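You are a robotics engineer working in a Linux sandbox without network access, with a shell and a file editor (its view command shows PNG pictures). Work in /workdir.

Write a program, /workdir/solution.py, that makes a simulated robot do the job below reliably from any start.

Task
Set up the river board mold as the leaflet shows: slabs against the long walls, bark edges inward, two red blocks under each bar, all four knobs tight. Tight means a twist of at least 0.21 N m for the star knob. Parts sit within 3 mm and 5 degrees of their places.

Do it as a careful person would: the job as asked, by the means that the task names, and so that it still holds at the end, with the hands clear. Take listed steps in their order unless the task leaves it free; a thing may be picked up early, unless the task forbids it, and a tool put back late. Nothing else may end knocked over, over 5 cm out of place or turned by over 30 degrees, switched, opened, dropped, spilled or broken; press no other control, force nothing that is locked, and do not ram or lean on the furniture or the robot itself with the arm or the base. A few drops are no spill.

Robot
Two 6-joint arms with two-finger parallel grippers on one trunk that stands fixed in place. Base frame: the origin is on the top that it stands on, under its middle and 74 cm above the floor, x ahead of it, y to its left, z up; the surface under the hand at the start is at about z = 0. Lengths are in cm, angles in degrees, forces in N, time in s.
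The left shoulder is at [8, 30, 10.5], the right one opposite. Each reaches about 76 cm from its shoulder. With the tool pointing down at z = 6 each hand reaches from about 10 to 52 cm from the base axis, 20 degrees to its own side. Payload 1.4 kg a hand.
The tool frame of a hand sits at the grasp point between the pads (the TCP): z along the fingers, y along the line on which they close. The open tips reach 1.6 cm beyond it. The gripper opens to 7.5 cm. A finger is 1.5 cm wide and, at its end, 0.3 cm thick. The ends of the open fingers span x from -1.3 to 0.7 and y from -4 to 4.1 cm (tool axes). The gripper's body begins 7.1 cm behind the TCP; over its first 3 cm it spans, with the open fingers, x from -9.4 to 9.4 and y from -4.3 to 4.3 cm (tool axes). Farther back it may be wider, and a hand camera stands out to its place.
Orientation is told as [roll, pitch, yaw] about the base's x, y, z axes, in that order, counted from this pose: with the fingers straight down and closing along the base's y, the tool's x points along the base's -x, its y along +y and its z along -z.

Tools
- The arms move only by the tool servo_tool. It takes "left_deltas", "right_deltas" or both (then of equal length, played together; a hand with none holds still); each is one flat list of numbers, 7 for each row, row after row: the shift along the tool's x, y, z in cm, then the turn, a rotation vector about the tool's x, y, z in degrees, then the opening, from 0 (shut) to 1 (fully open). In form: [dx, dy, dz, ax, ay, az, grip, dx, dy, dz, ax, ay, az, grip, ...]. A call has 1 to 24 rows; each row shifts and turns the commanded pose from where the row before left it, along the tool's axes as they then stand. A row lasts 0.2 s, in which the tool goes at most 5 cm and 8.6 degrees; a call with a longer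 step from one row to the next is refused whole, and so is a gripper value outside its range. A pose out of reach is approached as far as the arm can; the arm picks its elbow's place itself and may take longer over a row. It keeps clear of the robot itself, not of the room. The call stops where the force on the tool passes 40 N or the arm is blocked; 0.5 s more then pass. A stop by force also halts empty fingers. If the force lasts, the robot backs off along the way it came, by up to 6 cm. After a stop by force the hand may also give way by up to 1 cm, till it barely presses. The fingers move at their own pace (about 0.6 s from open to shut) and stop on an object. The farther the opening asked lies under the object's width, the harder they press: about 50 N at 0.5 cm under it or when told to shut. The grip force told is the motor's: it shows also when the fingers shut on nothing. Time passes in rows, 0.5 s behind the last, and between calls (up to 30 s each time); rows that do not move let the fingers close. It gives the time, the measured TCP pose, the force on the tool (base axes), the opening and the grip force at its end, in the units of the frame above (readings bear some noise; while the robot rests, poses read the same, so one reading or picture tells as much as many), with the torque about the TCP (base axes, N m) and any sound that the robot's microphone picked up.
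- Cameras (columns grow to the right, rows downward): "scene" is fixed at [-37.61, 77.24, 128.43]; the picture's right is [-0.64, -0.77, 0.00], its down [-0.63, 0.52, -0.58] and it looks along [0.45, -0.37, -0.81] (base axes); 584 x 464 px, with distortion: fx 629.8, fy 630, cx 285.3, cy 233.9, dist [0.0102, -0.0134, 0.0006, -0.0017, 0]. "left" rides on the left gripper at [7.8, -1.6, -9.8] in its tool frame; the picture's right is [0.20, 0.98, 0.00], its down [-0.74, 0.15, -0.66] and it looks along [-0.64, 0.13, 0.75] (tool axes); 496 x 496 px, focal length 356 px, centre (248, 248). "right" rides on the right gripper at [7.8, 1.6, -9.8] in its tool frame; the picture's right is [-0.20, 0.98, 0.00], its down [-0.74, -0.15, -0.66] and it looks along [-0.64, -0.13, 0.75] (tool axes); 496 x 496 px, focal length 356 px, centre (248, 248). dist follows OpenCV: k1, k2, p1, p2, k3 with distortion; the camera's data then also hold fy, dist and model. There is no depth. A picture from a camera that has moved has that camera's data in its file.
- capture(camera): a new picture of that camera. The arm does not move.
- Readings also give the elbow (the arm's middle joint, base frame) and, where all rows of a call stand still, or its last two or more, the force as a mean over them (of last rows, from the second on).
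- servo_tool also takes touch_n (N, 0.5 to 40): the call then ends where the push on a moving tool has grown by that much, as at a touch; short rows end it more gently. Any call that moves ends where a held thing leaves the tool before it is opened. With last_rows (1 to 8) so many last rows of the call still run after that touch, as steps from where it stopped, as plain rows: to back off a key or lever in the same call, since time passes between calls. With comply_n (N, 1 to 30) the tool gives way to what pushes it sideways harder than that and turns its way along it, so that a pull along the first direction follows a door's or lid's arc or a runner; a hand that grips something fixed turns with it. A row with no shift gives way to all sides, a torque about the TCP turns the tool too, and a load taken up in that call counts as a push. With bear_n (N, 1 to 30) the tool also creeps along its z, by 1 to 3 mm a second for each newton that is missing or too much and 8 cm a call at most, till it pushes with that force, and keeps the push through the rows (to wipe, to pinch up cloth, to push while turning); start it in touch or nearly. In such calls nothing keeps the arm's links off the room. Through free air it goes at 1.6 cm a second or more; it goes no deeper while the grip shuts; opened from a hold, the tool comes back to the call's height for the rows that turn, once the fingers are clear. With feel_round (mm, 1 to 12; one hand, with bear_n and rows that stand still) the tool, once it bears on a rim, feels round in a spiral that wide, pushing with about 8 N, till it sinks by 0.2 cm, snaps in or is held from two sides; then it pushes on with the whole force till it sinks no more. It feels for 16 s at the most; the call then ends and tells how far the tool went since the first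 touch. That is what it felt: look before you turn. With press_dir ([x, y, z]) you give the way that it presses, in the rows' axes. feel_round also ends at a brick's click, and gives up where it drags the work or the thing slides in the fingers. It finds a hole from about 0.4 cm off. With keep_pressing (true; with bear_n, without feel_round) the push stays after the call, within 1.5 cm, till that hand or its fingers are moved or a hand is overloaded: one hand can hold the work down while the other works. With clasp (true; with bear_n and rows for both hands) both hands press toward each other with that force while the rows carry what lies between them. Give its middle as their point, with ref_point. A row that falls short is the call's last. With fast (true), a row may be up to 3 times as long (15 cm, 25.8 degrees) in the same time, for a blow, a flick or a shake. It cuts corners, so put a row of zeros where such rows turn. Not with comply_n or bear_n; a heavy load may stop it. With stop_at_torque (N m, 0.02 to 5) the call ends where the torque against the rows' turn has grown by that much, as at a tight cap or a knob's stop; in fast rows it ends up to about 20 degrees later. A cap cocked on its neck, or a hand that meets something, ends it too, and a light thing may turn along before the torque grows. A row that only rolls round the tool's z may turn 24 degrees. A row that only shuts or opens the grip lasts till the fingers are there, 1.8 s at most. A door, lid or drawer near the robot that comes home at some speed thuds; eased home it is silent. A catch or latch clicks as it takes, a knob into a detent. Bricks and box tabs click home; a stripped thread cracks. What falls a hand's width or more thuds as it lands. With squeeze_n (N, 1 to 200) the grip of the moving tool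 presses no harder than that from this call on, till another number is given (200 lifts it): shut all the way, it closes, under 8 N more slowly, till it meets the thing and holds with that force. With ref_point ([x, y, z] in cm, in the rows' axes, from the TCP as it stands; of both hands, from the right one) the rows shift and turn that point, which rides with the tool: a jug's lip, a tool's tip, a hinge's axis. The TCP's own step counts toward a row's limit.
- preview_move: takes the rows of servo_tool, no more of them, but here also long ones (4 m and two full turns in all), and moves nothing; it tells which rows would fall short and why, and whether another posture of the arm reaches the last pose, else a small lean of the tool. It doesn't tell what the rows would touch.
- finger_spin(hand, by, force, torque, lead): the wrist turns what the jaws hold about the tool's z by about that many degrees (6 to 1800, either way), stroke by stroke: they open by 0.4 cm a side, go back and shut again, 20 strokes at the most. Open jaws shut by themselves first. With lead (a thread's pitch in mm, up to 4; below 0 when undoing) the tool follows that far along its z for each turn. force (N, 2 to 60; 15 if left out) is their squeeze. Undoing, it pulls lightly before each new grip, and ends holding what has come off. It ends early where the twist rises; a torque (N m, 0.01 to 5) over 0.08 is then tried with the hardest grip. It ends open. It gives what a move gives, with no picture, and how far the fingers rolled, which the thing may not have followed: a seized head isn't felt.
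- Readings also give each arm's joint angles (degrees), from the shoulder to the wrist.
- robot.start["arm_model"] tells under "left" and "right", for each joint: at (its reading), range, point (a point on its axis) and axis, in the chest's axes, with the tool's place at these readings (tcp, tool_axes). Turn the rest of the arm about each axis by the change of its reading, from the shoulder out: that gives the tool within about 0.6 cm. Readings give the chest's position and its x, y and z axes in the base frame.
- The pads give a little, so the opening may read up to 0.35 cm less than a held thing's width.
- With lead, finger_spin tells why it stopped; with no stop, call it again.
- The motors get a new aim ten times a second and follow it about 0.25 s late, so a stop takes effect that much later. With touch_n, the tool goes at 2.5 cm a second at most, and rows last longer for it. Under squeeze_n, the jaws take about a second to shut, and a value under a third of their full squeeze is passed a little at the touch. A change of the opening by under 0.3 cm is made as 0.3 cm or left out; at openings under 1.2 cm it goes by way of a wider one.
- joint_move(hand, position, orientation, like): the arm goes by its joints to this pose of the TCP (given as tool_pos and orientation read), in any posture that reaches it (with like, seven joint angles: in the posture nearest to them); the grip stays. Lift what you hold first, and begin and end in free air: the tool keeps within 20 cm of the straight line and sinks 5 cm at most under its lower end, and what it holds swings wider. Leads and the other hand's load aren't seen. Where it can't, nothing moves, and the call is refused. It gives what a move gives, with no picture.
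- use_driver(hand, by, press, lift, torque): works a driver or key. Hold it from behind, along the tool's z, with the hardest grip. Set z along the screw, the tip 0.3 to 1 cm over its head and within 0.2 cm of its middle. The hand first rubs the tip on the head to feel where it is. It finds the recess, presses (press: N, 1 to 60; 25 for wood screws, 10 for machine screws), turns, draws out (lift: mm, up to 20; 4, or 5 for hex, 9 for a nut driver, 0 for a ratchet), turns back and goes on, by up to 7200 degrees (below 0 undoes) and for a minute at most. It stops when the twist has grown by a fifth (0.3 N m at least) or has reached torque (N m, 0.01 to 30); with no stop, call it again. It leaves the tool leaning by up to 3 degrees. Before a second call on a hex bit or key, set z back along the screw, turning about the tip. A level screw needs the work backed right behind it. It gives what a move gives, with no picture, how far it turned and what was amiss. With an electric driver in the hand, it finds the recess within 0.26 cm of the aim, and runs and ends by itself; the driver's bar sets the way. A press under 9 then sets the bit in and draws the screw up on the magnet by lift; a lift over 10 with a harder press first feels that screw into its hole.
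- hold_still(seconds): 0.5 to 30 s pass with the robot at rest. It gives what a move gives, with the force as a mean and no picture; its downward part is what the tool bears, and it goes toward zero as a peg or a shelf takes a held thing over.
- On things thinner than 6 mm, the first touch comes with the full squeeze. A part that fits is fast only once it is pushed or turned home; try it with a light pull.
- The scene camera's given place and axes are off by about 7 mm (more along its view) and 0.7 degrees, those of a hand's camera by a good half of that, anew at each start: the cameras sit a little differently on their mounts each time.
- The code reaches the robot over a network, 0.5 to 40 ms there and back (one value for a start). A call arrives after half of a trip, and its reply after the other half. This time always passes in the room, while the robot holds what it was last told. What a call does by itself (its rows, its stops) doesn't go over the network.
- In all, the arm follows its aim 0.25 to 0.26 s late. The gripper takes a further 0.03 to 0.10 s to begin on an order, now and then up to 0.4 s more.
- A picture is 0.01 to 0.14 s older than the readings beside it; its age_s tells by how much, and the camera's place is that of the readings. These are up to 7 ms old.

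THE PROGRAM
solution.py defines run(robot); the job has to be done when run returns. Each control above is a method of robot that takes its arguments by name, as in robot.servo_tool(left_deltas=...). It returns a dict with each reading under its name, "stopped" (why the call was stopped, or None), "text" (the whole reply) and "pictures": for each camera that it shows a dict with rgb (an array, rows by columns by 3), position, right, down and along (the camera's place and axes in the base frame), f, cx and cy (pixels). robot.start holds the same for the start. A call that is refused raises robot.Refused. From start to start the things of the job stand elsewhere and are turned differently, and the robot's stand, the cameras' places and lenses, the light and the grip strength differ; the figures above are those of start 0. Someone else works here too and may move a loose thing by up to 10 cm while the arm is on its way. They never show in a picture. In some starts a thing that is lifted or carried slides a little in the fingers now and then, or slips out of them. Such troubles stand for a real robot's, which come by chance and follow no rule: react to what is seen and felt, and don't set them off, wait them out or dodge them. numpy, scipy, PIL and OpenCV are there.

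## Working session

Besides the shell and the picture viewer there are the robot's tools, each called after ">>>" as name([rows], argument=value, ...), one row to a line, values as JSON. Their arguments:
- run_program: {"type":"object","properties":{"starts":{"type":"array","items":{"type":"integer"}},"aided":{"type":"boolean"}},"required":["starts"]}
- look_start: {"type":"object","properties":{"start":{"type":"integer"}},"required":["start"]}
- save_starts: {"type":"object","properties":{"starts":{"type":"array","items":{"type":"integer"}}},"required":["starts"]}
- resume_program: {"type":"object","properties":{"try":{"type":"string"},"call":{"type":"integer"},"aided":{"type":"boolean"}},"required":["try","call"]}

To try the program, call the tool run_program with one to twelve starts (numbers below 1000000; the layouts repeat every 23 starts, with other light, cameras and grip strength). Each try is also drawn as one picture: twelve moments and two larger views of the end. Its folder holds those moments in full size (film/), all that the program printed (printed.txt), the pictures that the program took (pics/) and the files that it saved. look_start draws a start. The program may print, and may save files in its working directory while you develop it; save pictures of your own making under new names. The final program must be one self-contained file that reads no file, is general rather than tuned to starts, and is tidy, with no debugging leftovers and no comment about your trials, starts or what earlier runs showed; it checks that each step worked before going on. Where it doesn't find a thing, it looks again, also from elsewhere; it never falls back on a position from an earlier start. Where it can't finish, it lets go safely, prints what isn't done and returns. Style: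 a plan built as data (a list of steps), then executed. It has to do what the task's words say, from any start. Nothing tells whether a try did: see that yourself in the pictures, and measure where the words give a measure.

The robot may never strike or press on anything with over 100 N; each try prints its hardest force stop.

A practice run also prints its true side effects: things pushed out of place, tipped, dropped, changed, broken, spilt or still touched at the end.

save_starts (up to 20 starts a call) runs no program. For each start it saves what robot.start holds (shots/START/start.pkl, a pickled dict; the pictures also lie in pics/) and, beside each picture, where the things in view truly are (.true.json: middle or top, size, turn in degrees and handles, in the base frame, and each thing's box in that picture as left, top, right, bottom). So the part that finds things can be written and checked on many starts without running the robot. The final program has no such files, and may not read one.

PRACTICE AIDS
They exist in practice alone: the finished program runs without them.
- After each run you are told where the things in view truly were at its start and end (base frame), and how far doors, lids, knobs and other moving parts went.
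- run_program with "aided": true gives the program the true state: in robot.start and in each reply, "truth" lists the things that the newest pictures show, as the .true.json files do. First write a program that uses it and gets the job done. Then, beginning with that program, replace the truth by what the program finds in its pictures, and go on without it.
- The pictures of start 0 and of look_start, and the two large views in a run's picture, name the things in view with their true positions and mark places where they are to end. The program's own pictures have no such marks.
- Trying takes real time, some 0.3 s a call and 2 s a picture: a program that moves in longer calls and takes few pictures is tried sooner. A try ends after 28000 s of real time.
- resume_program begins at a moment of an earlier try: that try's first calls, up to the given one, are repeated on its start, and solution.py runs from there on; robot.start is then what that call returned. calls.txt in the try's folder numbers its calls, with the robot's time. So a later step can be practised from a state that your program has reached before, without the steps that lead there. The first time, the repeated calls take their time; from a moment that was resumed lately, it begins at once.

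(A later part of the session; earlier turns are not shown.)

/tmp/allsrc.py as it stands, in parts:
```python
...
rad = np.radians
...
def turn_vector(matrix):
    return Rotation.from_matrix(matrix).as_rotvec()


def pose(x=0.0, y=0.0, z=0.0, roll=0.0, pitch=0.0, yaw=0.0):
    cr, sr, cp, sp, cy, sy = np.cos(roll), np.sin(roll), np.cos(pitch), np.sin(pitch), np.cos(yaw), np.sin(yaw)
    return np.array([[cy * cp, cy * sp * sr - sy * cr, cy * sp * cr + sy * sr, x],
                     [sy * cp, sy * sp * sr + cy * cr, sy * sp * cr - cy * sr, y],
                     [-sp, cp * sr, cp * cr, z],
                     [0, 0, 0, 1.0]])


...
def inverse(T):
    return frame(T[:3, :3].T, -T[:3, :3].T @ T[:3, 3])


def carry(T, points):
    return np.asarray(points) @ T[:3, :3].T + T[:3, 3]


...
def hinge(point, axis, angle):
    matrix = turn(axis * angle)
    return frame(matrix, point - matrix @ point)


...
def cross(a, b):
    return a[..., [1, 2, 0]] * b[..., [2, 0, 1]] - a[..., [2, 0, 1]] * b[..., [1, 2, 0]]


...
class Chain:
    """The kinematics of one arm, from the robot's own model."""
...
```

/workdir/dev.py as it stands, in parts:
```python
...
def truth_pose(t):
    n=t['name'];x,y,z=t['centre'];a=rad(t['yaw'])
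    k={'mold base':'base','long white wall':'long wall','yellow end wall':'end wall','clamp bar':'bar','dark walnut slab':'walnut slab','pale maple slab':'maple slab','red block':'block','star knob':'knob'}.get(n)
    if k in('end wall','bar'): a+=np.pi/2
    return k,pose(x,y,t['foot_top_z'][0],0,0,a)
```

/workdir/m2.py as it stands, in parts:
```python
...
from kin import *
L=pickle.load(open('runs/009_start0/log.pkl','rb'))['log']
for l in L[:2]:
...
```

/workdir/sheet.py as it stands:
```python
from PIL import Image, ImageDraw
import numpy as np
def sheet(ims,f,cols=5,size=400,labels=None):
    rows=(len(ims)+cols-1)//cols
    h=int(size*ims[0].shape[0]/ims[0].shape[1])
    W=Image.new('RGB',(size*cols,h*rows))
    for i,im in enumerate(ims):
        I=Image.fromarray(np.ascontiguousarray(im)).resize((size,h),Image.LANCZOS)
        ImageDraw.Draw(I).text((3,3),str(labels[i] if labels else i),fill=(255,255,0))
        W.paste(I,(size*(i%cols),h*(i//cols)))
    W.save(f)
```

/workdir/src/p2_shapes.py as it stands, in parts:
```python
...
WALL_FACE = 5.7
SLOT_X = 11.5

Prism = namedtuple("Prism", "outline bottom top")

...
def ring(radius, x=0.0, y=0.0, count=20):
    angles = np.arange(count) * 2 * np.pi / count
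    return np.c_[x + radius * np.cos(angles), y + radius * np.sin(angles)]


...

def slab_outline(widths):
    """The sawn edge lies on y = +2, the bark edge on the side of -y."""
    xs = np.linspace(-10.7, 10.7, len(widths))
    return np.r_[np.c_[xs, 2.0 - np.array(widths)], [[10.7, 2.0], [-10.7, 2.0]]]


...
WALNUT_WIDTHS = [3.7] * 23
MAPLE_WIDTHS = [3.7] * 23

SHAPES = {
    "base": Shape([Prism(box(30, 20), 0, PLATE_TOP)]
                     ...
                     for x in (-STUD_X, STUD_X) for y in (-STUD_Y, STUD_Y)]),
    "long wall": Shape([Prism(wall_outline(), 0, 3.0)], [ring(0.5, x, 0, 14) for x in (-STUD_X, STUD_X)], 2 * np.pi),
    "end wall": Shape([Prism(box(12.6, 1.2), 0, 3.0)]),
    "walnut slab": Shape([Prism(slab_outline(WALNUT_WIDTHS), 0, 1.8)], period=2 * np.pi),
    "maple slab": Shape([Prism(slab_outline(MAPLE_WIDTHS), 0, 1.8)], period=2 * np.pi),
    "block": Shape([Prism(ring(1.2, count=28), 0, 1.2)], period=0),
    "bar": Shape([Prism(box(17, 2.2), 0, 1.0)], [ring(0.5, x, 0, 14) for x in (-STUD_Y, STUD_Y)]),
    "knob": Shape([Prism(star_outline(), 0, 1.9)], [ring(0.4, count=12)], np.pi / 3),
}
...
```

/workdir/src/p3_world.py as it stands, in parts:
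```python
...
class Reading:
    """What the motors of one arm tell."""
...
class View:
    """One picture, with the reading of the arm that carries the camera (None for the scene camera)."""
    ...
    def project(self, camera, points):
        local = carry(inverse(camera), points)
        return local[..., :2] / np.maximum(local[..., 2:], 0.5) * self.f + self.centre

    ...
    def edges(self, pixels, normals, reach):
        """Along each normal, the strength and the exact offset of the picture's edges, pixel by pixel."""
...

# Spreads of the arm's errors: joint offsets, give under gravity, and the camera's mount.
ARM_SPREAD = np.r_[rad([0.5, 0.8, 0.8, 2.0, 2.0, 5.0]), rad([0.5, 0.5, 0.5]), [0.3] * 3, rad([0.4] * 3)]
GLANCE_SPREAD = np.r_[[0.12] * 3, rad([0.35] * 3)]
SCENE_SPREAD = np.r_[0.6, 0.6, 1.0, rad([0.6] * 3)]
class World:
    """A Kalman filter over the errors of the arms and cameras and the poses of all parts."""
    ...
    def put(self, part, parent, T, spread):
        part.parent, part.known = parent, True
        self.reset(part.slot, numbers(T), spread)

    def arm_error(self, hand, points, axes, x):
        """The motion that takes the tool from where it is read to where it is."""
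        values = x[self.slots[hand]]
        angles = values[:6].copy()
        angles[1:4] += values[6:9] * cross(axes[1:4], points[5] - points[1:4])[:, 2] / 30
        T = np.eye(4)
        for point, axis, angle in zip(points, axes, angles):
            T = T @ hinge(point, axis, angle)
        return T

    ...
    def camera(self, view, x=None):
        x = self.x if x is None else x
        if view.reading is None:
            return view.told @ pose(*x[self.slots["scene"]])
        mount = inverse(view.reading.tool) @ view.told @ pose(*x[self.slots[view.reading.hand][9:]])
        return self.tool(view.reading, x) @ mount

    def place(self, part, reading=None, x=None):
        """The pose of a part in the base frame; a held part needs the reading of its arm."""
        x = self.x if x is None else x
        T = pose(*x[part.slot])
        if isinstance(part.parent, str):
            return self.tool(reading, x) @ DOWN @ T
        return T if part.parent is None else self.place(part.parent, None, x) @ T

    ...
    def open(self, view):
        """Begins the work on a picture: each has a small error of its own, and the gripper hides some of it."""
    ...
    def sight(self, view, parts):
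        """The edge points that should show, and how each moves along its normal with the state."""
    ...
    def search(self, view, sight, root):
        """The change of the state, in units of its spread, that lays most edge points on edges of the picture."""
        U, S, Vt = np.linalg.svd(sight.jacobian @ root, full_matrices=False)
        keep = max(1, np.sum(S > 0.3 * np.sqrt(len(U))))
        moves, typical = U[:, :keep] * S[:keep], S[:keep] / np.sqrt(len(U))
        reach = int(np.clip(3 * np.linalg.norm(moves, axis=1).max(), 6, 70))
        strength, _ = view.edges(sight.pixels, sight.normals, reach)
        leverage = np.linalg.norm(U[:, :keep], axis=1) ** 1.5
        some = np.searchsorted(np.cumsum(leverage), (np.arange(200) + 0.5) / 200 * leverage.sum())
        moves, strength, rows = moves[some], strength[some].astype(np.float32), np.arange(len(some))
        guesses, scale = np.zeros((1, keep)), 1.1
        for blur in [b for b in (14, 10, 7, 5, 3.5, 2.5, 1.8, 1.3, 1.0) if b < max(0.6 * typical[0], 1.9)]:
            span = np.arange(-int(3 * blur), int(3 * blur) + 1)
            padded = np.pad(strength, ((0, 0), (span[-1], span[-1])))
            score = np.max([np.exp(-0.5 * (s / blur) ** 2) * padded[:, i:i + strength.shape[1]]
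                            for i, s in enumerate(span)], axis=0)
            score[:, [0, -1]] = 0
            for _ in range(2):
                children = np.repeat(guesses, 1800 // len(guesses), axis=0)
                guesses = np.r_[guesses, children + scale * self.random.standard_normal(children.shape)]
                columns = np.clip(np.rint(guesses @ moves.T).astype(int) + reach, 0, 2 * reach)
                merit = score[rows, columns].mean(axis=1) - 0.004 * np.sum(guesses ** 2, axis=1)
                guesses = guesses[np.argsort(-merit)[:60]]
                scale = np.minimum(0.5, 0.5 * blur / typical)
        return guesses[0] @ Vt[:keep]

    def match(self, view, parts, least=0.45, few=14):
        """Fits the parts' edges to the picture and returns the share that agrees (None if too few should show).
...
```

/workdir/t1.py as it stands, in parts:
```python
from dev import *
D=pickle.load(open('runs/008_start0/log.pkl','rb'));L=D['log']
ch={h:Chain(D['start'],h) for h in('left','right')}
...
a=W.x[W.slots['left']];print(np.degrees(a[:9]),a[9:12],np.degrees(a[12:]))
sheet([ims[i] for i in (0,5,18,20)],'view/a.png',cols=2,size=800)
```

```bash
cd /workdir; cat > t3.py <<'EOF'
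from dev import *
from scipy.optimize import least_squares
import sys
D=pickle.load(open(sys.argv[1] if len(sys.argv)>1 else '/tmp/cal0.pkl','rb'))
q0=np.mean([d[1] for d in D],0)
def model(v,d,use):
    i,q,pts,ax,tool,told,C,S=d
    ang=v[:6].copy(); k=12; B=np.eye(4); sh=np.zeros(3)
    if 'g' in use: ang[1:4]+=v[k:k+3]*cross(ax[1:4],pts[5]-pts[1:4])[:,2]/30; k+=3
    if 'b' in use: B=pose(*pts[0])@pose(*v[k:k+6])@pose(*-pts[0]); k+=6
    if 's' in use: ang+=v[k:k+6]*(q-q0); k+=6
    if 'l' in use: sh=v[k]*(pts[2]-pts[1])/26+v[k+1]*(pts[3]-pts[2])/25; k+=2
    if 'h' in use: ang+=v[k:k+6]*(np.cos(q-q0)-1); k+=6
    T=np.eye(4)
    for p,a,an in zip(pts,ax,ang): T=T@hinge(p,a,an)
    return pose(*sh)@B@T@told@pose(*v[6:12])
def pri(use):
    s=list(rad([3]*5+[8]))+[.4]*3+list(rad([.5]*3))
    if 'g' in use: s+=list(rad([2]*3))
    if 'b' in use: s+=[.5]*3+list(rad([1]*3))
    if 's' in use: s+=[.03]*6
    if 'l' in use: s+=[.3]*2
    if 'h' in use: s+=[.03]*6
    return np.array(s)
for use in ['','g','b','s','l','gb','gs','gl','gbs','gbsl','gbslh']:
    s=pri(use)
    def raw(v):
        o=[]
        for d in D:
            E=d[6]@inverse(model(v,d,use));t=d[4][:3,3]
            o.append(np.r_[carry(E,t)-t,turn_vector(E[:3,:3])])
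        return np.array(o)
    Ls=[]
    for d in D:
        t=d[4][:3,3];A=np.eye(6);A[:3,3:]=-np.cross(np.eye(3),t)
        Ls.append(np.linalg.inv(np.linalg.cholesky(A@d[7]@A.T*0.3+np.diag(np.r_[[.04]*3,rad([.12]*3)]**2))))
    f=lambda v:np.r_[np.concatenate([l@e for l,e in zip(Ls,raw(v))]),v/s]
    r=least_squares(f,np.zeros(len(s)));e=raw(r.x)
    print(f'{use:6s} cost {2*r.cost:.0f}',e[:,:3].std(0),np.degrees(e[:,3:].std(0)),np.abs(e[:,:3]).max().round(2))
    if use in('gb','gs','gbslh'): print('    ',np.degrees(r.x[:6]),r.x[6:9],np.degrees(r.x[9:12]),np.degrees(r.x[12:15]),r.x[15:]*np.where(s[15:]<.1,57.3,1))
EOF
python3 t3.py
```

```text
       cost 3758 [0.32 0.15 0.19] [0.59 0.24 0.18] 0.72
g      cost 3330 [0.31 0.14 0.15] [0.53 0.37 0.18] 0.74
b      cost 443 [0.08 0.09 0.11] [0.31 0.32 0.18] 0.34
s      cost 3060 [0.3  0.14 0.15] [0.5  0.38 0.23] 0.83
l      cost 3486 [0.31 0.15 0.18] [0.62 0.25 0.18] 0.71
gb     cost 335 [0.07 0.07 0.09] [0.24 0.24 0.18] 0.29
     [-0.25  0.22  0.45 -0.06 -1.55  7.87] [-0.1   0.14 -0.64] [0.17 0.1  0.1 ] [-0.72 -0.05 -2.01] [ 0.2   0.71 -0.   -0.12 -1.48  0.03]
gs     cost 3054 [0.3  0.14 0.15] [0.5  0.37 0.23] 0.83
     [-1.17 -1.84  1.29 -0.84 -1.44  7.43] [ 0.11  0.44 -0.97] [ 0.15 -0.38  0.29] [-1.9   0.39 -0.29] [-0.33 -0.22  0.48 -1.46 -0.37 -0.02]
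gl     cost 3299 [0.3  0.16 0.15] [0.52 0.39 0.18] 0.68
gbs    cost 289 [0.06 0.07 0.09] [0.23 0.23 0.19] 0.29
gbsl   cost 277 [0.06 0.07 0.09] [0.21 0.23 0.19] 0.27
gbslh  cost 272 [0.06 0.07 0.09] [0.21 0.23 0.18] 0.28
     [-0.26  0.22 -2.38  1.36 -1.54  7.85] [-0.1  -0.12 -0.33] [0.19 0.11 0.1 ] [-1.27 -0.95 -2.4 ] [ 0.11  0.71  0.14 -0.13 -1.43  0.03 -0.15 -0.08  0.9  -1.14 -1.18 -0.05 -0.32 -0.14 -0.04 -1.12  0.6  -0.05  0.51 -0.01]
```

```bash
cd /workdir; python3 - <<'EOF'
f='src/p3_world.py';s=open(f).read()
s=s.replace('''# Spreads of the arm's errors: joint offsets, give under gravity, and the camera's mount.
ARM_SPREAD = np.r_[rad([0.5, 0.8, 0.8, 2.0, 2.0, 5.0]), rad([0.5, 0.5, 0.5]), [0.3] * 3, rad([0.4] * 3)]
GLANCE_SPREAD = np.r_[[0.12] * 3, rad([0.35] * 3)]''','''# Spreads of an arm's errors: joint offsets, give under gravity, the foot's mount and the camera's mount.
ARM_SPREAD = np.r_[rad([0.7, 1.0, 1.2, 2.0, 2.0, 5.0]), rad([1.0, 1.0, 1.5]),
                   [0.5, 0.5, 0.3], rad([1.0, 1.0]), [0.3] * 3, rad([0.35] * 3)]
GLANCE_SPREAD = np.r_[[0.13] * 3, rad([0.35] * 3)]''')
s=s.replace('''        T = np.eye(4)
        for point, axis, angle in zip(points, axes, angles):''','''        T = pose(*(points[0] + values[9:12]), *values[12:14]) @ pose(*-points[0])
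        for point, axis, angle in zip(points, axes, angles):''')
s=s.replace("self.slots[view.reading.hand][9:]","self.slots[view.reading.hand][-6:]")
open(f,'w').write(s)
EOF
cat > t4.py <<'EOF'
from dev import *
D=pickle.load(open('runs/008_start0/log.pkl','rb'));L=D['log']
ch={h:Chain(D['start'],h) for h in('left','right')}
T=[truth_pose(t) for t in D['start']['truth']]
W=World([k for k,_ in T])
for p,(k,P) in zip(W.parts,T): W.put(p,None,P,[.04,.04,0,0,0,rad(.4)*(k!='block')])
V={}
for ps in range(2):
  for i,l in enumerate(L):
    h=l['hand'];v=View(l['pic'],Reading(l['r'],h,ch[h]));W.open(v)
    parts=[p for p in W.parts if len(W.sight(v,[p]).pixels)>15 and 'knob' not in p.kind and (ps or 'slab' not in p.kind)]
    s=W.match(v,parts) if parts else None
    g=W.x[W.glance];V[i]=(v,W.camera(v))
    if ps and i>17: print(i,s and round(s,2),g[:3],np.degrees(g[3:]))
for h in('left','right'):
    a=W.x[W.slots[h]];print(np.degrees(a[:9]),a[9:12],np.degrees(a[12:14]),a[14:17],np.degrees(a[17:]))
def rect(i,part,z,ex,ey,s=40):
    v,C=V[i];xs,ys=np.meshgrid(np.arange(-ex*s,ex*s+1)/s,-np.arange(-ey*s,ey*s+1)/s)
    px=v.project(C,carry(W.place(part),np.dstack([xs,ys,0*xs+z])))
    return cv2.remap((255*(v.rgb/255.)**.6).astype('uint8'),*px.astype('f4').transpose(2,0,1),cv2.INTER_CUBIC)
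wal,mapl=[[p for p in W.parts if p.kind==k][0] for k in('walnut slab','maple slab')]
ims=[rect(i,wal,1.8,11.5,3) for i in (26,31,28,35)]+[rect(i,mapl,1.8,11.5,3) for i in (27,29,35,34)]
sheet(ims,'view/a.png',cols=2,size=920)
pickle.dump((W.x,{i:c for i,(v,c) in V.items()}),open('/tmp/w0.pkl','wb'))
EOF
python3 t4.py
```

```text
Traceback (most recent call last):
  File "/workdir/t4.py", line 12, in <module>
    s=W.match(v,parts) if parts else None
      ~~~~~~~^^^^^^^^^
  File "/tmp/allsrc.py", line 472, in match
    change = self.search(view, sight, root)
  File "/tmp/allsrc.py", line 437, in search
    U, S, Vt = np.linalg.svd(sight.jacobian @ root, full_matrices=False)
               ~~~~~~~~~~~~~^^^^^^^^^^^^^^^^^^^^^^^^^^^^^^^^^^^^^^^^^^^^
numpy.linalg.LinAlgError: SVD did not converge
```

View /workdir/view/a.png

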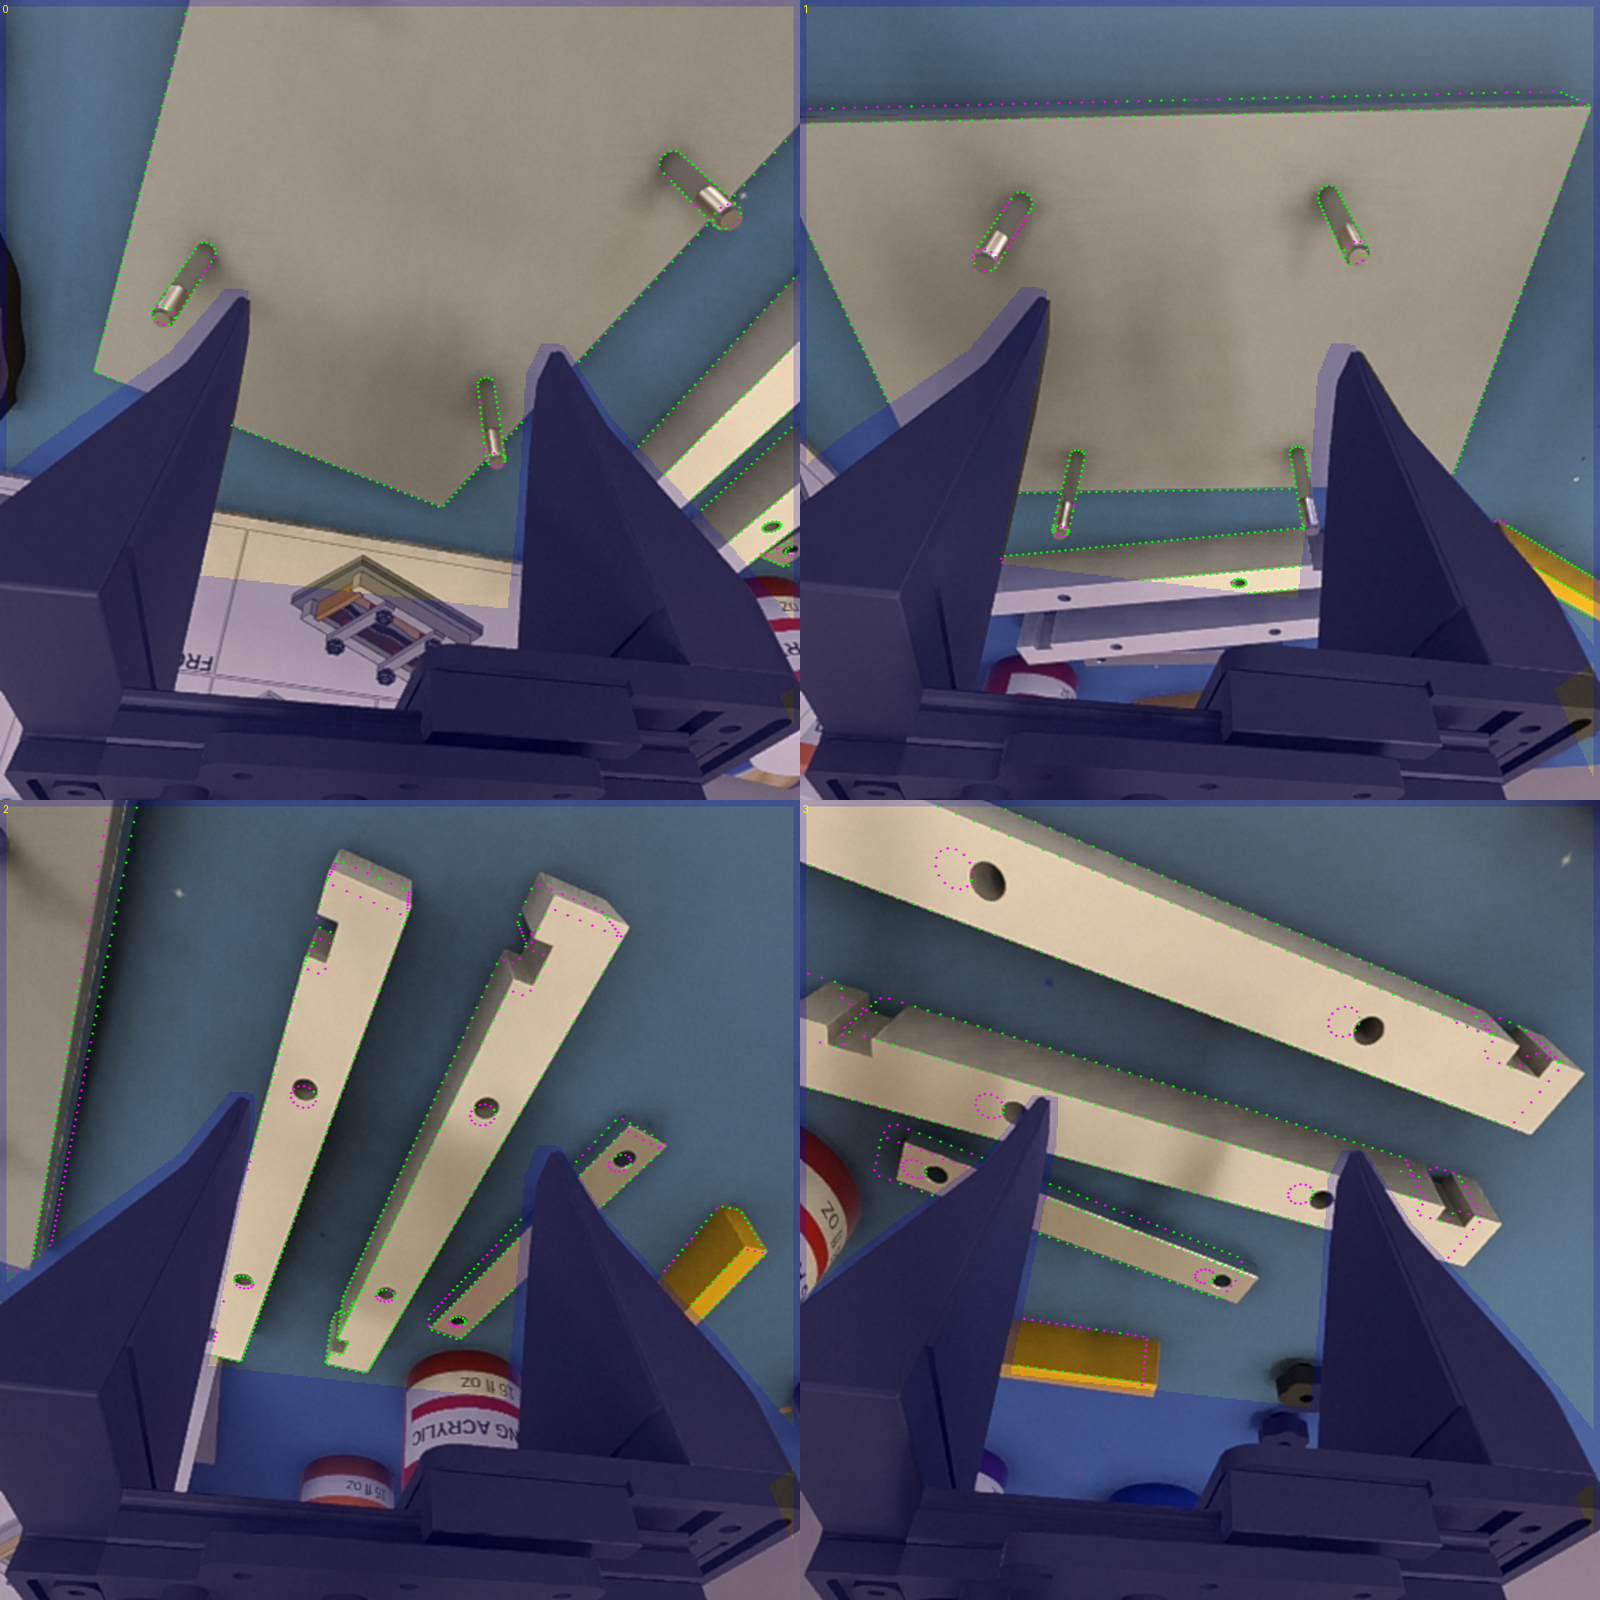

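```bash
cd /workdir; python3 - <<'EOF'
f='src/p3_world.py';s=open(f).read()
s=s.replace('''        U, S, Vt = np.linalg.svd(sight.jacobian @ root, full_matrices=False)
        keep = max(1, np.sum(S > 0.3 * np.sqrt(len(U))))
        moves, typical = U[:, :keep] * S[:keep], S[:keep] / np.sqrt(len(U))
''','''        J = sight.jacobian @ root
        values, modes = np.linalg.eigh(J.T @ J / len(J))
        keep = max(1, np.sum(values > 0.1))
        modes, typical = modes[:, ::-1][:, :keep], np.sqrt(values[::-1][:keep])
        moves = J @ modes
''')
s=s.replace("np.linalg.norm(U[:, :keep], axis=1) ** 1.5","np.linalg.norm(moves / typical, axis=1) ** 1.5")
s=s.replace("return guesses[0] @ Vt[:keep]","return modes @ guesses[0]")
open(f,'w').write(s)
EOF
rm view/a.png; python3 t4.py
```

```text
18 0.89 [-0.06  0.04  0.09] [-0.09 -0.1   0.09]
19 0.96 [0.05 0.17 0.08] [-0.18 -0.14 -0.15]
20 0.96 [ 0.04 -0.08  0.04] [-0.07 -0.27  0.17]
21 0.93 [-0.08 -0.01  0.08] [-0.14 -0.22  0.05]
22 0.91 [ 0.1  -0.06 -0.02] [0.16 0.13 0.09]
23 None [0. 0. 0.] [0. 0. 0.]
24 0.98 [0.04 0.02 0.03] [-0.29 -0.    0.13]
25 0.93 [-0.01  0.08  0.05] [ 0.08  0.03 -0.32]
26 0.79 [-0.04  0.06  0.15] [-0.17 -0.24 -0.07]
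27 0.83 [-0.03  0.08  0.04] [-0.1   0.1  -0.02]
28 0.7 [0.03 0.02 0.05] [-0.02 -0.14  0.17]
29 0.77 [0.05 0.03 0.03] [-0.01 -0.26 -0.04]
30 0.79 [0.02 0.08 0.09] [ 0.06  0.08 -0.18]
31 0.79 [-0.02 -0.06  0.12] [-0.22 -0.21  0.14]
32 1.0 [ 0.01  0.   -0.03] [0.06 0.1  0.15]
33 0.85 [-0.01  0.02  0.02] [0.   0.01 0.03]
34 0.87 [ 0.02 -0.06 -0.  ] [-0.02 -0.05 -0.02]
35 0.9 [-0.02  0.    0.02] [ 0.04 -0.01  0.11]
36 0.88 [-0.03  0.04 -0.  ] [-0.05 -0.03 -0.33]
37 0.88 [0.   0.01 0.01] [ 0.03 -0.08  0.04]
38 0.74 [ 0.02 -0.03 -0.01] [ 0.07 -0.   -0.03]
[-0.25  0.28 -0.1   0.3  -1.52  7.89 -0.7  -0.24 -1.28] [0.19 0.73 0.06] [-0.11 -1.53] [-0.1  -0.01 -0.47] [0.18 0.11 0.1 ]
[ 0.34 -0.13 -0.22 -0.79  1.71 -0.42  0.03  0.06  0.01] [-0.48  0.24 -0.12] [-0.66  0.04] [0.04 0.25 0.36] [-0.16 -0.23 -0.21]
```

View /workdir/view/a.png

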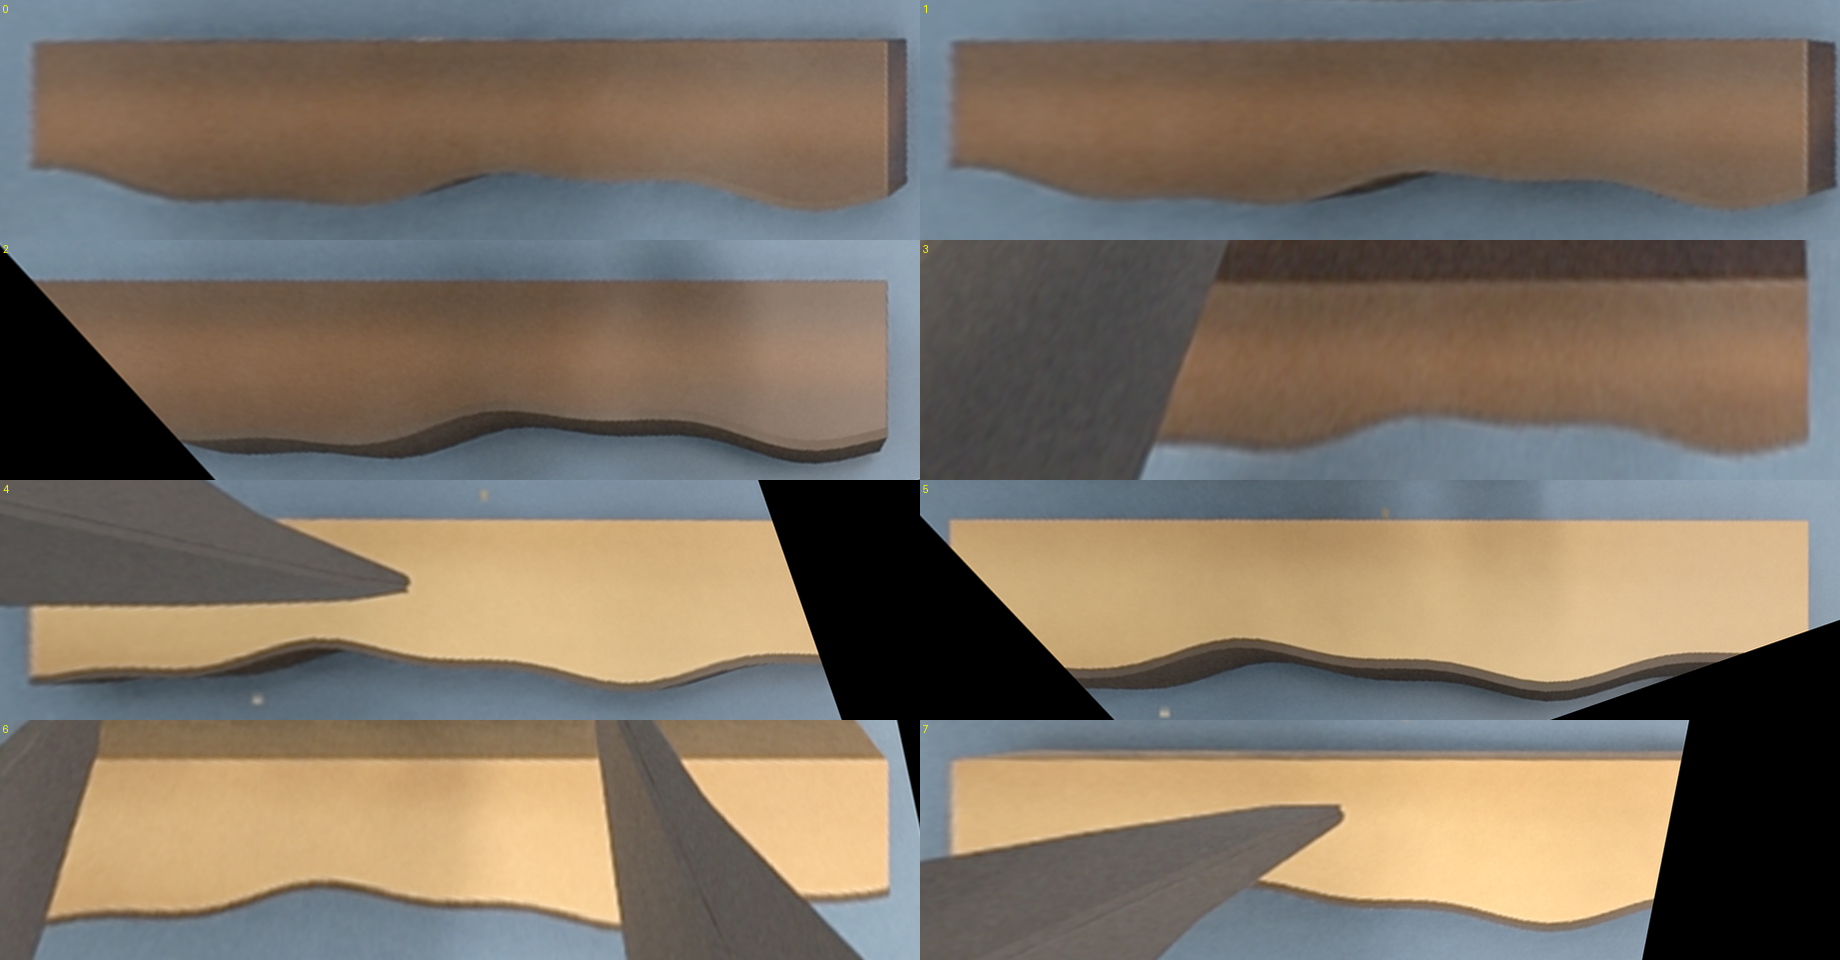

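```bash
cd /workdir; cat > t5.py <<'EOF'
exec(open('t4.py').read().replace("if ps and i>17: print","if 0: print").split("ims=[rect")[0])
def prof(i,part):
    im=rect(i,part,1.8,11.5,3).astype(float);b=(im[...,2]-im[...,0])/im.sum(2)
    b=cv2.GaussianBlur(b,(0,0),1.5);o=[]
    for x in np.linspace(-10.55,10.55,43):
        c=b[:,int(round((x+11.5)*40))];g=np.gradient(c);r=150+g[150:225].argmax();r0=30+g[30:50].argmin()
        o.append((r-40)/40)
    return np.array(o)
xs=np.linspace(-10.55,10.55,43)
from scipy.optimize import least_squares
def fit(w,ok):
    best=None
    for k1 in np.arange(.3,.8,.05):
      for k2 in np.arange(.9,1.6,.1):
        def A(k): return np.c_[np.ones(43),np.sin(k[0]*xs),np.cos(k[0]*xs),np.sin(k[1]*xs),np.cos(k[1]*xs)]
        def f(k):
            c=np.linalg.lstsq(A(k)[ok],w[ok],rcond=None)[0];return (A(k)@c-w)[ok]
        r=least_squares(f,[k1,k2])
        if best is None or r.cost<best[0]: best=(r.cost,r.x,np.linalg.lstsq(A(r.x)[ok],w[ok],rcond=None)[0],np.abs(r.fun).max())
    _,k,c,m=best;print('k',k.round(3),'mean %.3f'%c[0],'amp',np.hypot(c[1::2],c[2::2]).round(3),'phase',np.arctan2(c[2::2],c[1::2]).round(3),'max',m)
w=np.minimum(prof(26,wal),prof(31,wal));print(w);fit(w,(xs<-1.6)|(xs>1))
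a,b,c=prof(35,mapl),prof(34,mapl),prof(27,mapl);w=np.where(xs<3.5,a,np.where(xs<6.5,b,np.where(xs<8.5,c,a)));print(w);fit(w,xs>-10)
kn=[p for p in W.parts if p.kind=='knob'];wl=[p for p in W.parts if p.kind=='long wall'];br=[p for p in W.parts if p.kind=='bar']
def sub(i,part,z,cx):
    v,C=V[i];s=80;xs,ys=np.meshgrid(np.arange(-2*s,2*s+1)/s+cx,-np.arange(-2*s,2*s+1)/s)
    px=v.project(C,carry(W.place(part),np.dstack([xs,ys,0*xs+z])))
    im=cv2.remap((255*(v.rgb/255.)**(.4 if part.kind=='knob' else .9)).astype('uint8'),*px.astype('f4').transpose(2,0,1),cv2.INTER_CUBIC)
    for p in part.shape.points[part.shape.points[:,2]==z]: cv2.circle(im,(int((p[0]-cx+2)*s),int((2-p[1])*s)),2,(255,0,0),-1)
    return im
sheet([sub(36,kn[2],1.9,0),sub(23,kn[1],1.9,0),sub(19,wl[0],3,-6),sub(18,wl[0],3,-11.5),sub(20,wl[0],3,-11.5),sub(34,br[1],1,7)],'view/a.png',cols=6,size=321)
EOF
python3 t5.py
```

```text
[-0.25  0.28 -0.1   0.3  -1.52  7.89 -0.7  -0.24 -1.28] [0.19 0.73 0.06] [-0.11 -1.53] [-0.1  -0.01 -0.47] [0.18 0.11 0.1 ]
[ 0.34 -0.13 -0.22 -0.79  1.71 -0.42  0.03  0.06  0.01] [-0.48  0.24 -0.12] [-0.66  0.04] [0.04 0.25 0.36] [-0.16 -0.23 -0.21]
[3.15 3.15 3.23 3.35 3.55 3.67 3.85 3.92 3.98 3.92 3.92 3.92 3.92 3.98 4.05 4.1  4.1  4.03 3.95 3.83 3.7  3.55 3.4  3.35 3.33 3.38 3.42 3.5  3.55 3.52 3.52 3.52 3.55 3.6  3.73 3.88 4.03 4.15 4.22 4.22 4.17 4.1  3.95]
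k [0.48 1.17] mean 3.716 amp [0.38 0.15] phase [-2.78 -2.38] max 0.060747187237228495
[4.38 4.05 3.98 3.92 3.92 3.92 3.92 3.92 3.9  3.8  3.67 3.5  3.35 3.23 3.17 3.2  3.27 3.4  3.52 3.6  3.67 3.67 3.67 3.7  3.73 3.83 3.92 4.05 4.2  4.28 4.28 4.2  4.08 3.92 3.83 3.73 3.62 3.58 3.52 3.52 3.52 3.48 3.38]
k [0.45 1.17] mean 3.717 amp [0.41 0.15] phase [-0.27  2.66] max 0.052193893258619894/workdir/t5.py:3: RuntimeWarning: invalid value encountered in divide
  im=rect(i,part,1.8,11.5,3).astype(float);b=(im[...,2]-im[...,0])/im.sum(2)
```

View /workdir/view/a.png

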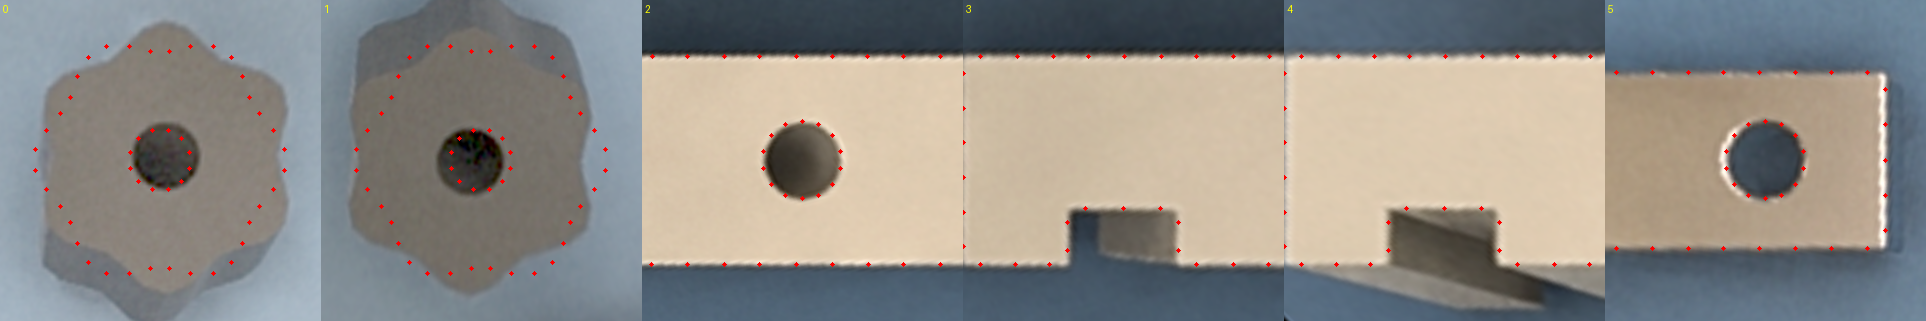

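```bash
cd /workdir; python3 - <<'EOF'
f='src/p2_shapes.py';s=open(f).read()
a=s.index('def slab_outline');b=s.index('SHAPES = {')
s=s[:a]+'''def slab_outline(*waves):
    """The sawn edge lies on y = SLAB_BACK, the bark edge on the side of -y."""
    xs = np.linspace(-10.7, 10.7, 45)
    widths = 3.72 + sum(size * np.sin(rate * xs + phase) for size, rate, phase in waves)
    return np.r_[np.c_[xs, SLAB_BACK - widths], [[10.7, SLAB_BACK], [-10.7, SLAB_BACK]]]


def star_outline():
    angles = np.arange(36) * np.pi / 18
    radii = 1.525 + 0.14 * np.cos(6 * angles) + 0.025 * np.cos(12 * angles)
    return np.c_[radii * np.cos(angles), radii * np.sin(angles)]


'''+s[b:]
s=s.replace("slab_outline(WALNUT_WIDTHS)","slab_outline((0.38, 0.48, -2.78), (0.15, 1.17, -2.38))").replace("slab_outline(MAPLE_WIDTHS)","slab_outline((0.41, 0.45, -0.27), (0.15, 1.17, 2.66))")
s=s.replace("SLOT_X = 11.5\n","SLOT_X = 11.5\nSLAB_BACK = 2.1\n").replace("ring(0.5,","ring(0.48,").replace("ring(0.4, count=12)","ring(0.41, count=12)").replace("-12.2","-12.17").replace("-10.8","-10.83")
open(f,'w').write(s)
s=open('dev.py').read().replace("    return k,pose","    if k=='knob': a+=np.pi/6\n    return k,pose");open('dev.py','w').write(s)
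from PIL import Image
A=Image.open('runs/006_start0/leaf5.png').rotate(180).crop((160,270,360,410)).resize((1000,700),Image.BICUBIC)
B=Image.open('runs/006_start0/leaf4.png').rotate(180).crop((128,290,328,430)).resize((1000,700),Image.BICUBIC)
W=Image.new('RGB',(2000,700));W.paste(A,(0,0));W.paste(B,(1000,0));W.point(lambda v:min(255,int(v*1.6))).save('view/a.png')
EOF
```

```text
(no output)
```

View /workdir/view/a.png

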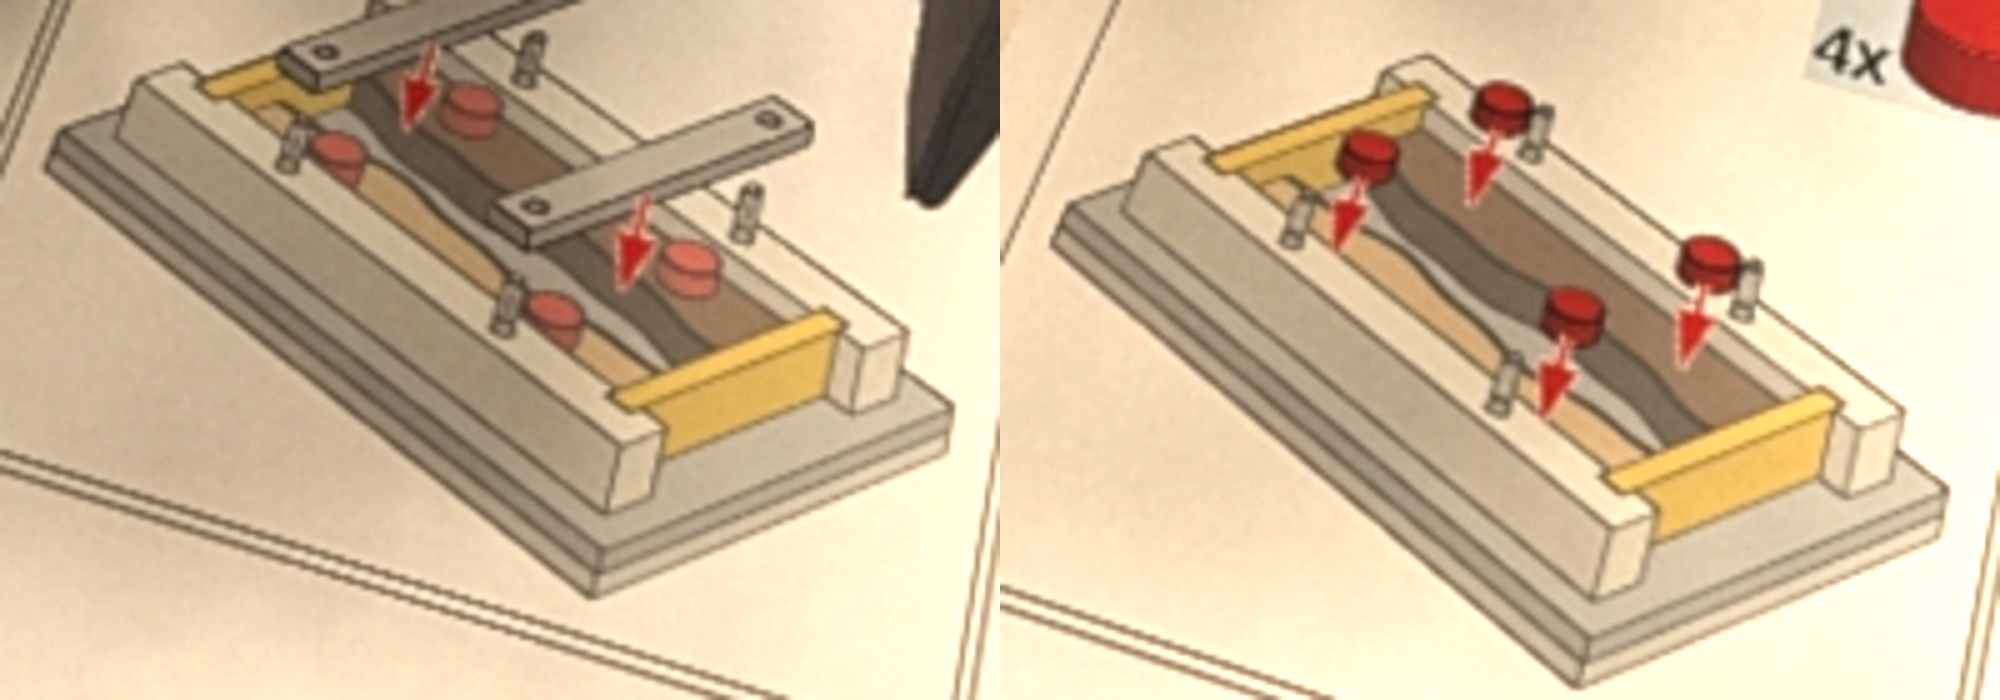

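```bash
cd /workdir; python3 -c "
import cv2,numpy as np
im=np.array([(290,163),(503,325),(525,77),(743,233),(138,76),(183,62),(622,446),(661,431),(866,347),(908,331)],'f4')
w=np.array([(-6,-7),(6,-7),(-6,7),(6,7),(-13.5,-8.3),(-13.5,-5.7),(13.5,-8.3),(13.5,-5.7),(13.5,5.7),(13.5,8.3)],'f4')
H,_=cv2.findHomography(im,w);f=lambda p:cv2.perspectiveTransform(np.array(p,'f4')[None],H)[0]
print((f(im)-w).round(2).T)
print(f([(339,149),(472,103),(554,310),(690,259)]))
from PIL import Image
A=np.array(Image.open('runs/006_start0/leaf5.png').rotate(180).crop((160,270,360,410)).resize((1000,700),Image.BICUBIC))
S=np.array([[40,0,600],[0,-40,400],[0,0,1.]])
R=cv2.warpPerspective((A*1.6).clip(0,255).astype('uint8'),S@H,(1200,800))
for x in(-6,6):
  for y in(-3.9,3.9): cv2.circle(R,(600+40*x,int(400-40*y)),48,(0,255,0),1)
  for y in(-7,7): cv2.circle(R,(600+40*x,int(400-40*y)),19,(0,255,0),1)
Image.fromarray(R[80:720,250:950]).save('view/a.png')
"
```

```text
[[-0.01 -0.09  0.01 -0.04 -0.04  0.07  0.02  0.05 -0.01  0.03]
 [ 0.16  0.24  0.04  0.08 -0.09 -0.15  0.12 -0.33  0.06 -0.13]]
[[-5.8012514 -4.193109 ]
 [-5.6483207  3.500989 ]
 [ 6.13309   -4.094066 ]
 [ 6.219662   3.6804407]]
```

View /workdir/view/a.png

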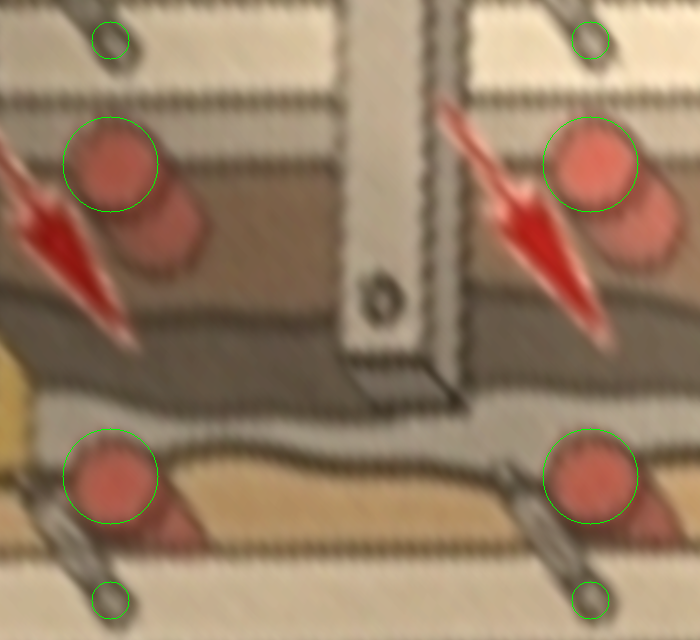

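```bash
cd /workdir; cat > t6.py <<'EOF'
from dev import *
from scipy.optimize import least_squares
# polylines in the left tool frame, y beyond the half opening (positive = outward); near finger (side -1), far finger (+1)
A=np.array([[0.95,2.0,-5.8],[0.5,0.6,-1.2],[0.55,0.2,1.5],[0.55,0.0,1.55],[-0.5,0,1.55],[-4.5,0.1,-2.8]])
B=np.array([[1.15,1.85,-5.2],[0.9,0.6,-1.4],[0.6,0.2,1.45],[0.5,0.0,1.55],[-0.6,0.1,1.55],[-5.0,0.45,-3.0]])
views=[]
for s in range(23):
    d=pickle.load(open(f'shots/{s}/start.pkl','rb'))
    for h in('left','right'): views.append((len(views),View(d['pictures'][h],Reading(d,h,Chain(d,h)))))
d=pickle.load(open('shots/0/start.pkl','rb'))
for l in pickle.load(open('runs/009_start0/log.pkl','rb'))['log'][:6]:
    h=l['hand'];r=Reading(l['r'],h,Chain(d,h));r.opening={7.5:7.5,5.6:5.625,3.8:3.75}[r.opening];views.append((int(h=='right'),View(l['pic'],r)))
def pts(V,v):
    m=1 if v.reading.hand=='left' else -1;P=[];T=[]
    for side,L in((-1,V[:6]),(1,V[6:])):
        L=L*1;L[:,1]=m*side*(L[:,1]+v.reading.opening/2)
        for a,b,n in zip(L,L[1:],(14,8,1,3,14)):
            for t in (np.arange(n)+.5)/n: P.append(a+t*(b-a));T.append(b-a)
    return np.array(P),np.array(T)
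def proj(V,v,mt):
    P,T=pts(V,v);C=inverse(v.reading.tool)@v.told@pose(*mt)
    p=v.project(C,P);a=v.project(C,P+.01*T)-p;return p,a[:,::-1]*[1,-1]/np.linalg.norm(a,axis=1)[:,None]
V0=np.r_[A,B];V=V0.copy();M=np.zeros((46,6));sp=np.r_[[.3]*3,rad([.35]*3)]
def obs(v,mt,reach):
    p,n=proj(V,v,mt);st,off=v.edges(p,n,reach);sc=st*np.exp(-.5*(off/reach*1.5)**2);b=sc.argmax(1);r=np.arange(len(p))
    return p+n*off[r,b][:,None],n,st[r,b]>.4
def res(V,v,mt,o): return np.sum((proj(V,v,mt)[0]-o[0])*o[1],1)*o[2]
for it,reach in enumerate((14,10,6,4,3,3,3)):
    O=[obs(v,M[k],reach) for k,v in views]
    for k in range(46):
        M[k]=least_squares(lambda m:np.r_[np.concatenate([res(V,v,m,o) for (j,v),o in zip(views,O) if j==k]),m/sp*.7],M[k],loss='cauchy',f_scale=reach/4).x
    if it>=2:
        M-=M.mean(0)*[1,1,1,1,1,1]
        V=least_squares(lambda x:np.r_[np.concatenate([res(x.reshape(12,3),v,M[k],o)*(4 if i>=46 else 1) for i,((k,v),o) in enumerate(zip(views,O))]),(x-V0.ravel())/.15],V.ravel(),loss='cauchy',max_nfev=8).x.reshape(12,3)
    e=np.array([res(V,v,M[k],o) for (k,v),o in zip(views,O)]);print(it,np.median(np.abs(e)),(np.abs(e)>1.3).mean())
print(V.round(2).tolist());print('mean res',np.median(e,0).round(1));print(M[:2,:3],M[::2].mean(0)[:3],M[1::2].mean(0)[:3],M[:,:3].std(0),np.degrees(M[:,3:].std(0)))
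EOF
python3 t6.py
```

```text
0 0.6803141323082907 0.28557692307692306
1 0.6232150412979724 0.19807692307692307
2 0.4529415638423959 0.11514423076923076
3 0.3423923432839717 0.08990384615384615
4 0.24591958348359805 0.08197115384615385
5 0.26271984539231696 0.07548076923076923
6 0.23751683314943817 0.06682692307692308
[[-0.29, -2.3, 8.23], [0.41, 0.61, -0.66], [0.69, 0.1, 1.42], [0.34, -0.08, 1.5], [-1.33, 0.02, 1.6], [-4.03, -0.01, -2.83], [0.36, 0.81, 0.06], [0.3, 1.17, -1.38], [0.41, 0.47, 1.44], [0.42, 0.25, 1.94], [-0.76, 0.06, 1.56], [-5.18, 0.48, -2.89]]
mean res [ 0.   0.   0.   0.   0.   0.   0.   0.   0.  -0.7  0.   0.   0.  -0.4  0.4  0.3  0.3  0.3  0.3  0.1  0.1  0.  -0.4 -0.2 -0.2 -0.1 -0.3 -0.1  0.  -0.1  0.  -0.  -0.1 -0.1 -0.2 -0.2 -0.2 -0.3 -0.2 -0.2 -0.2 -0.2 -0.2
 -0.2 -0.2 -0.2 -0.2 -0.2 -0.2 -0.2 -0.3 -0.3 -0.3 -0.3  0.3  0.2  0.2  0.1  0.2  0.2  0.2  0.2  0.1 -0.  -0.1 -0.1 -0.4 -0.4 -0.2 -0.2 -0.  -0.2 -0.1 -0.2 -0.2 -0.2 -0.1 -0.2 -0.2 -0.2]
[[ 0.57  0.11 -0.61]
 [ 1.81 -1.88  1.11]] [ 0.18 -0.07  0.07] [-0.18  0.07 -0.07] [0.66 0.5  0.48] [1.96 2.65 0.49]
```

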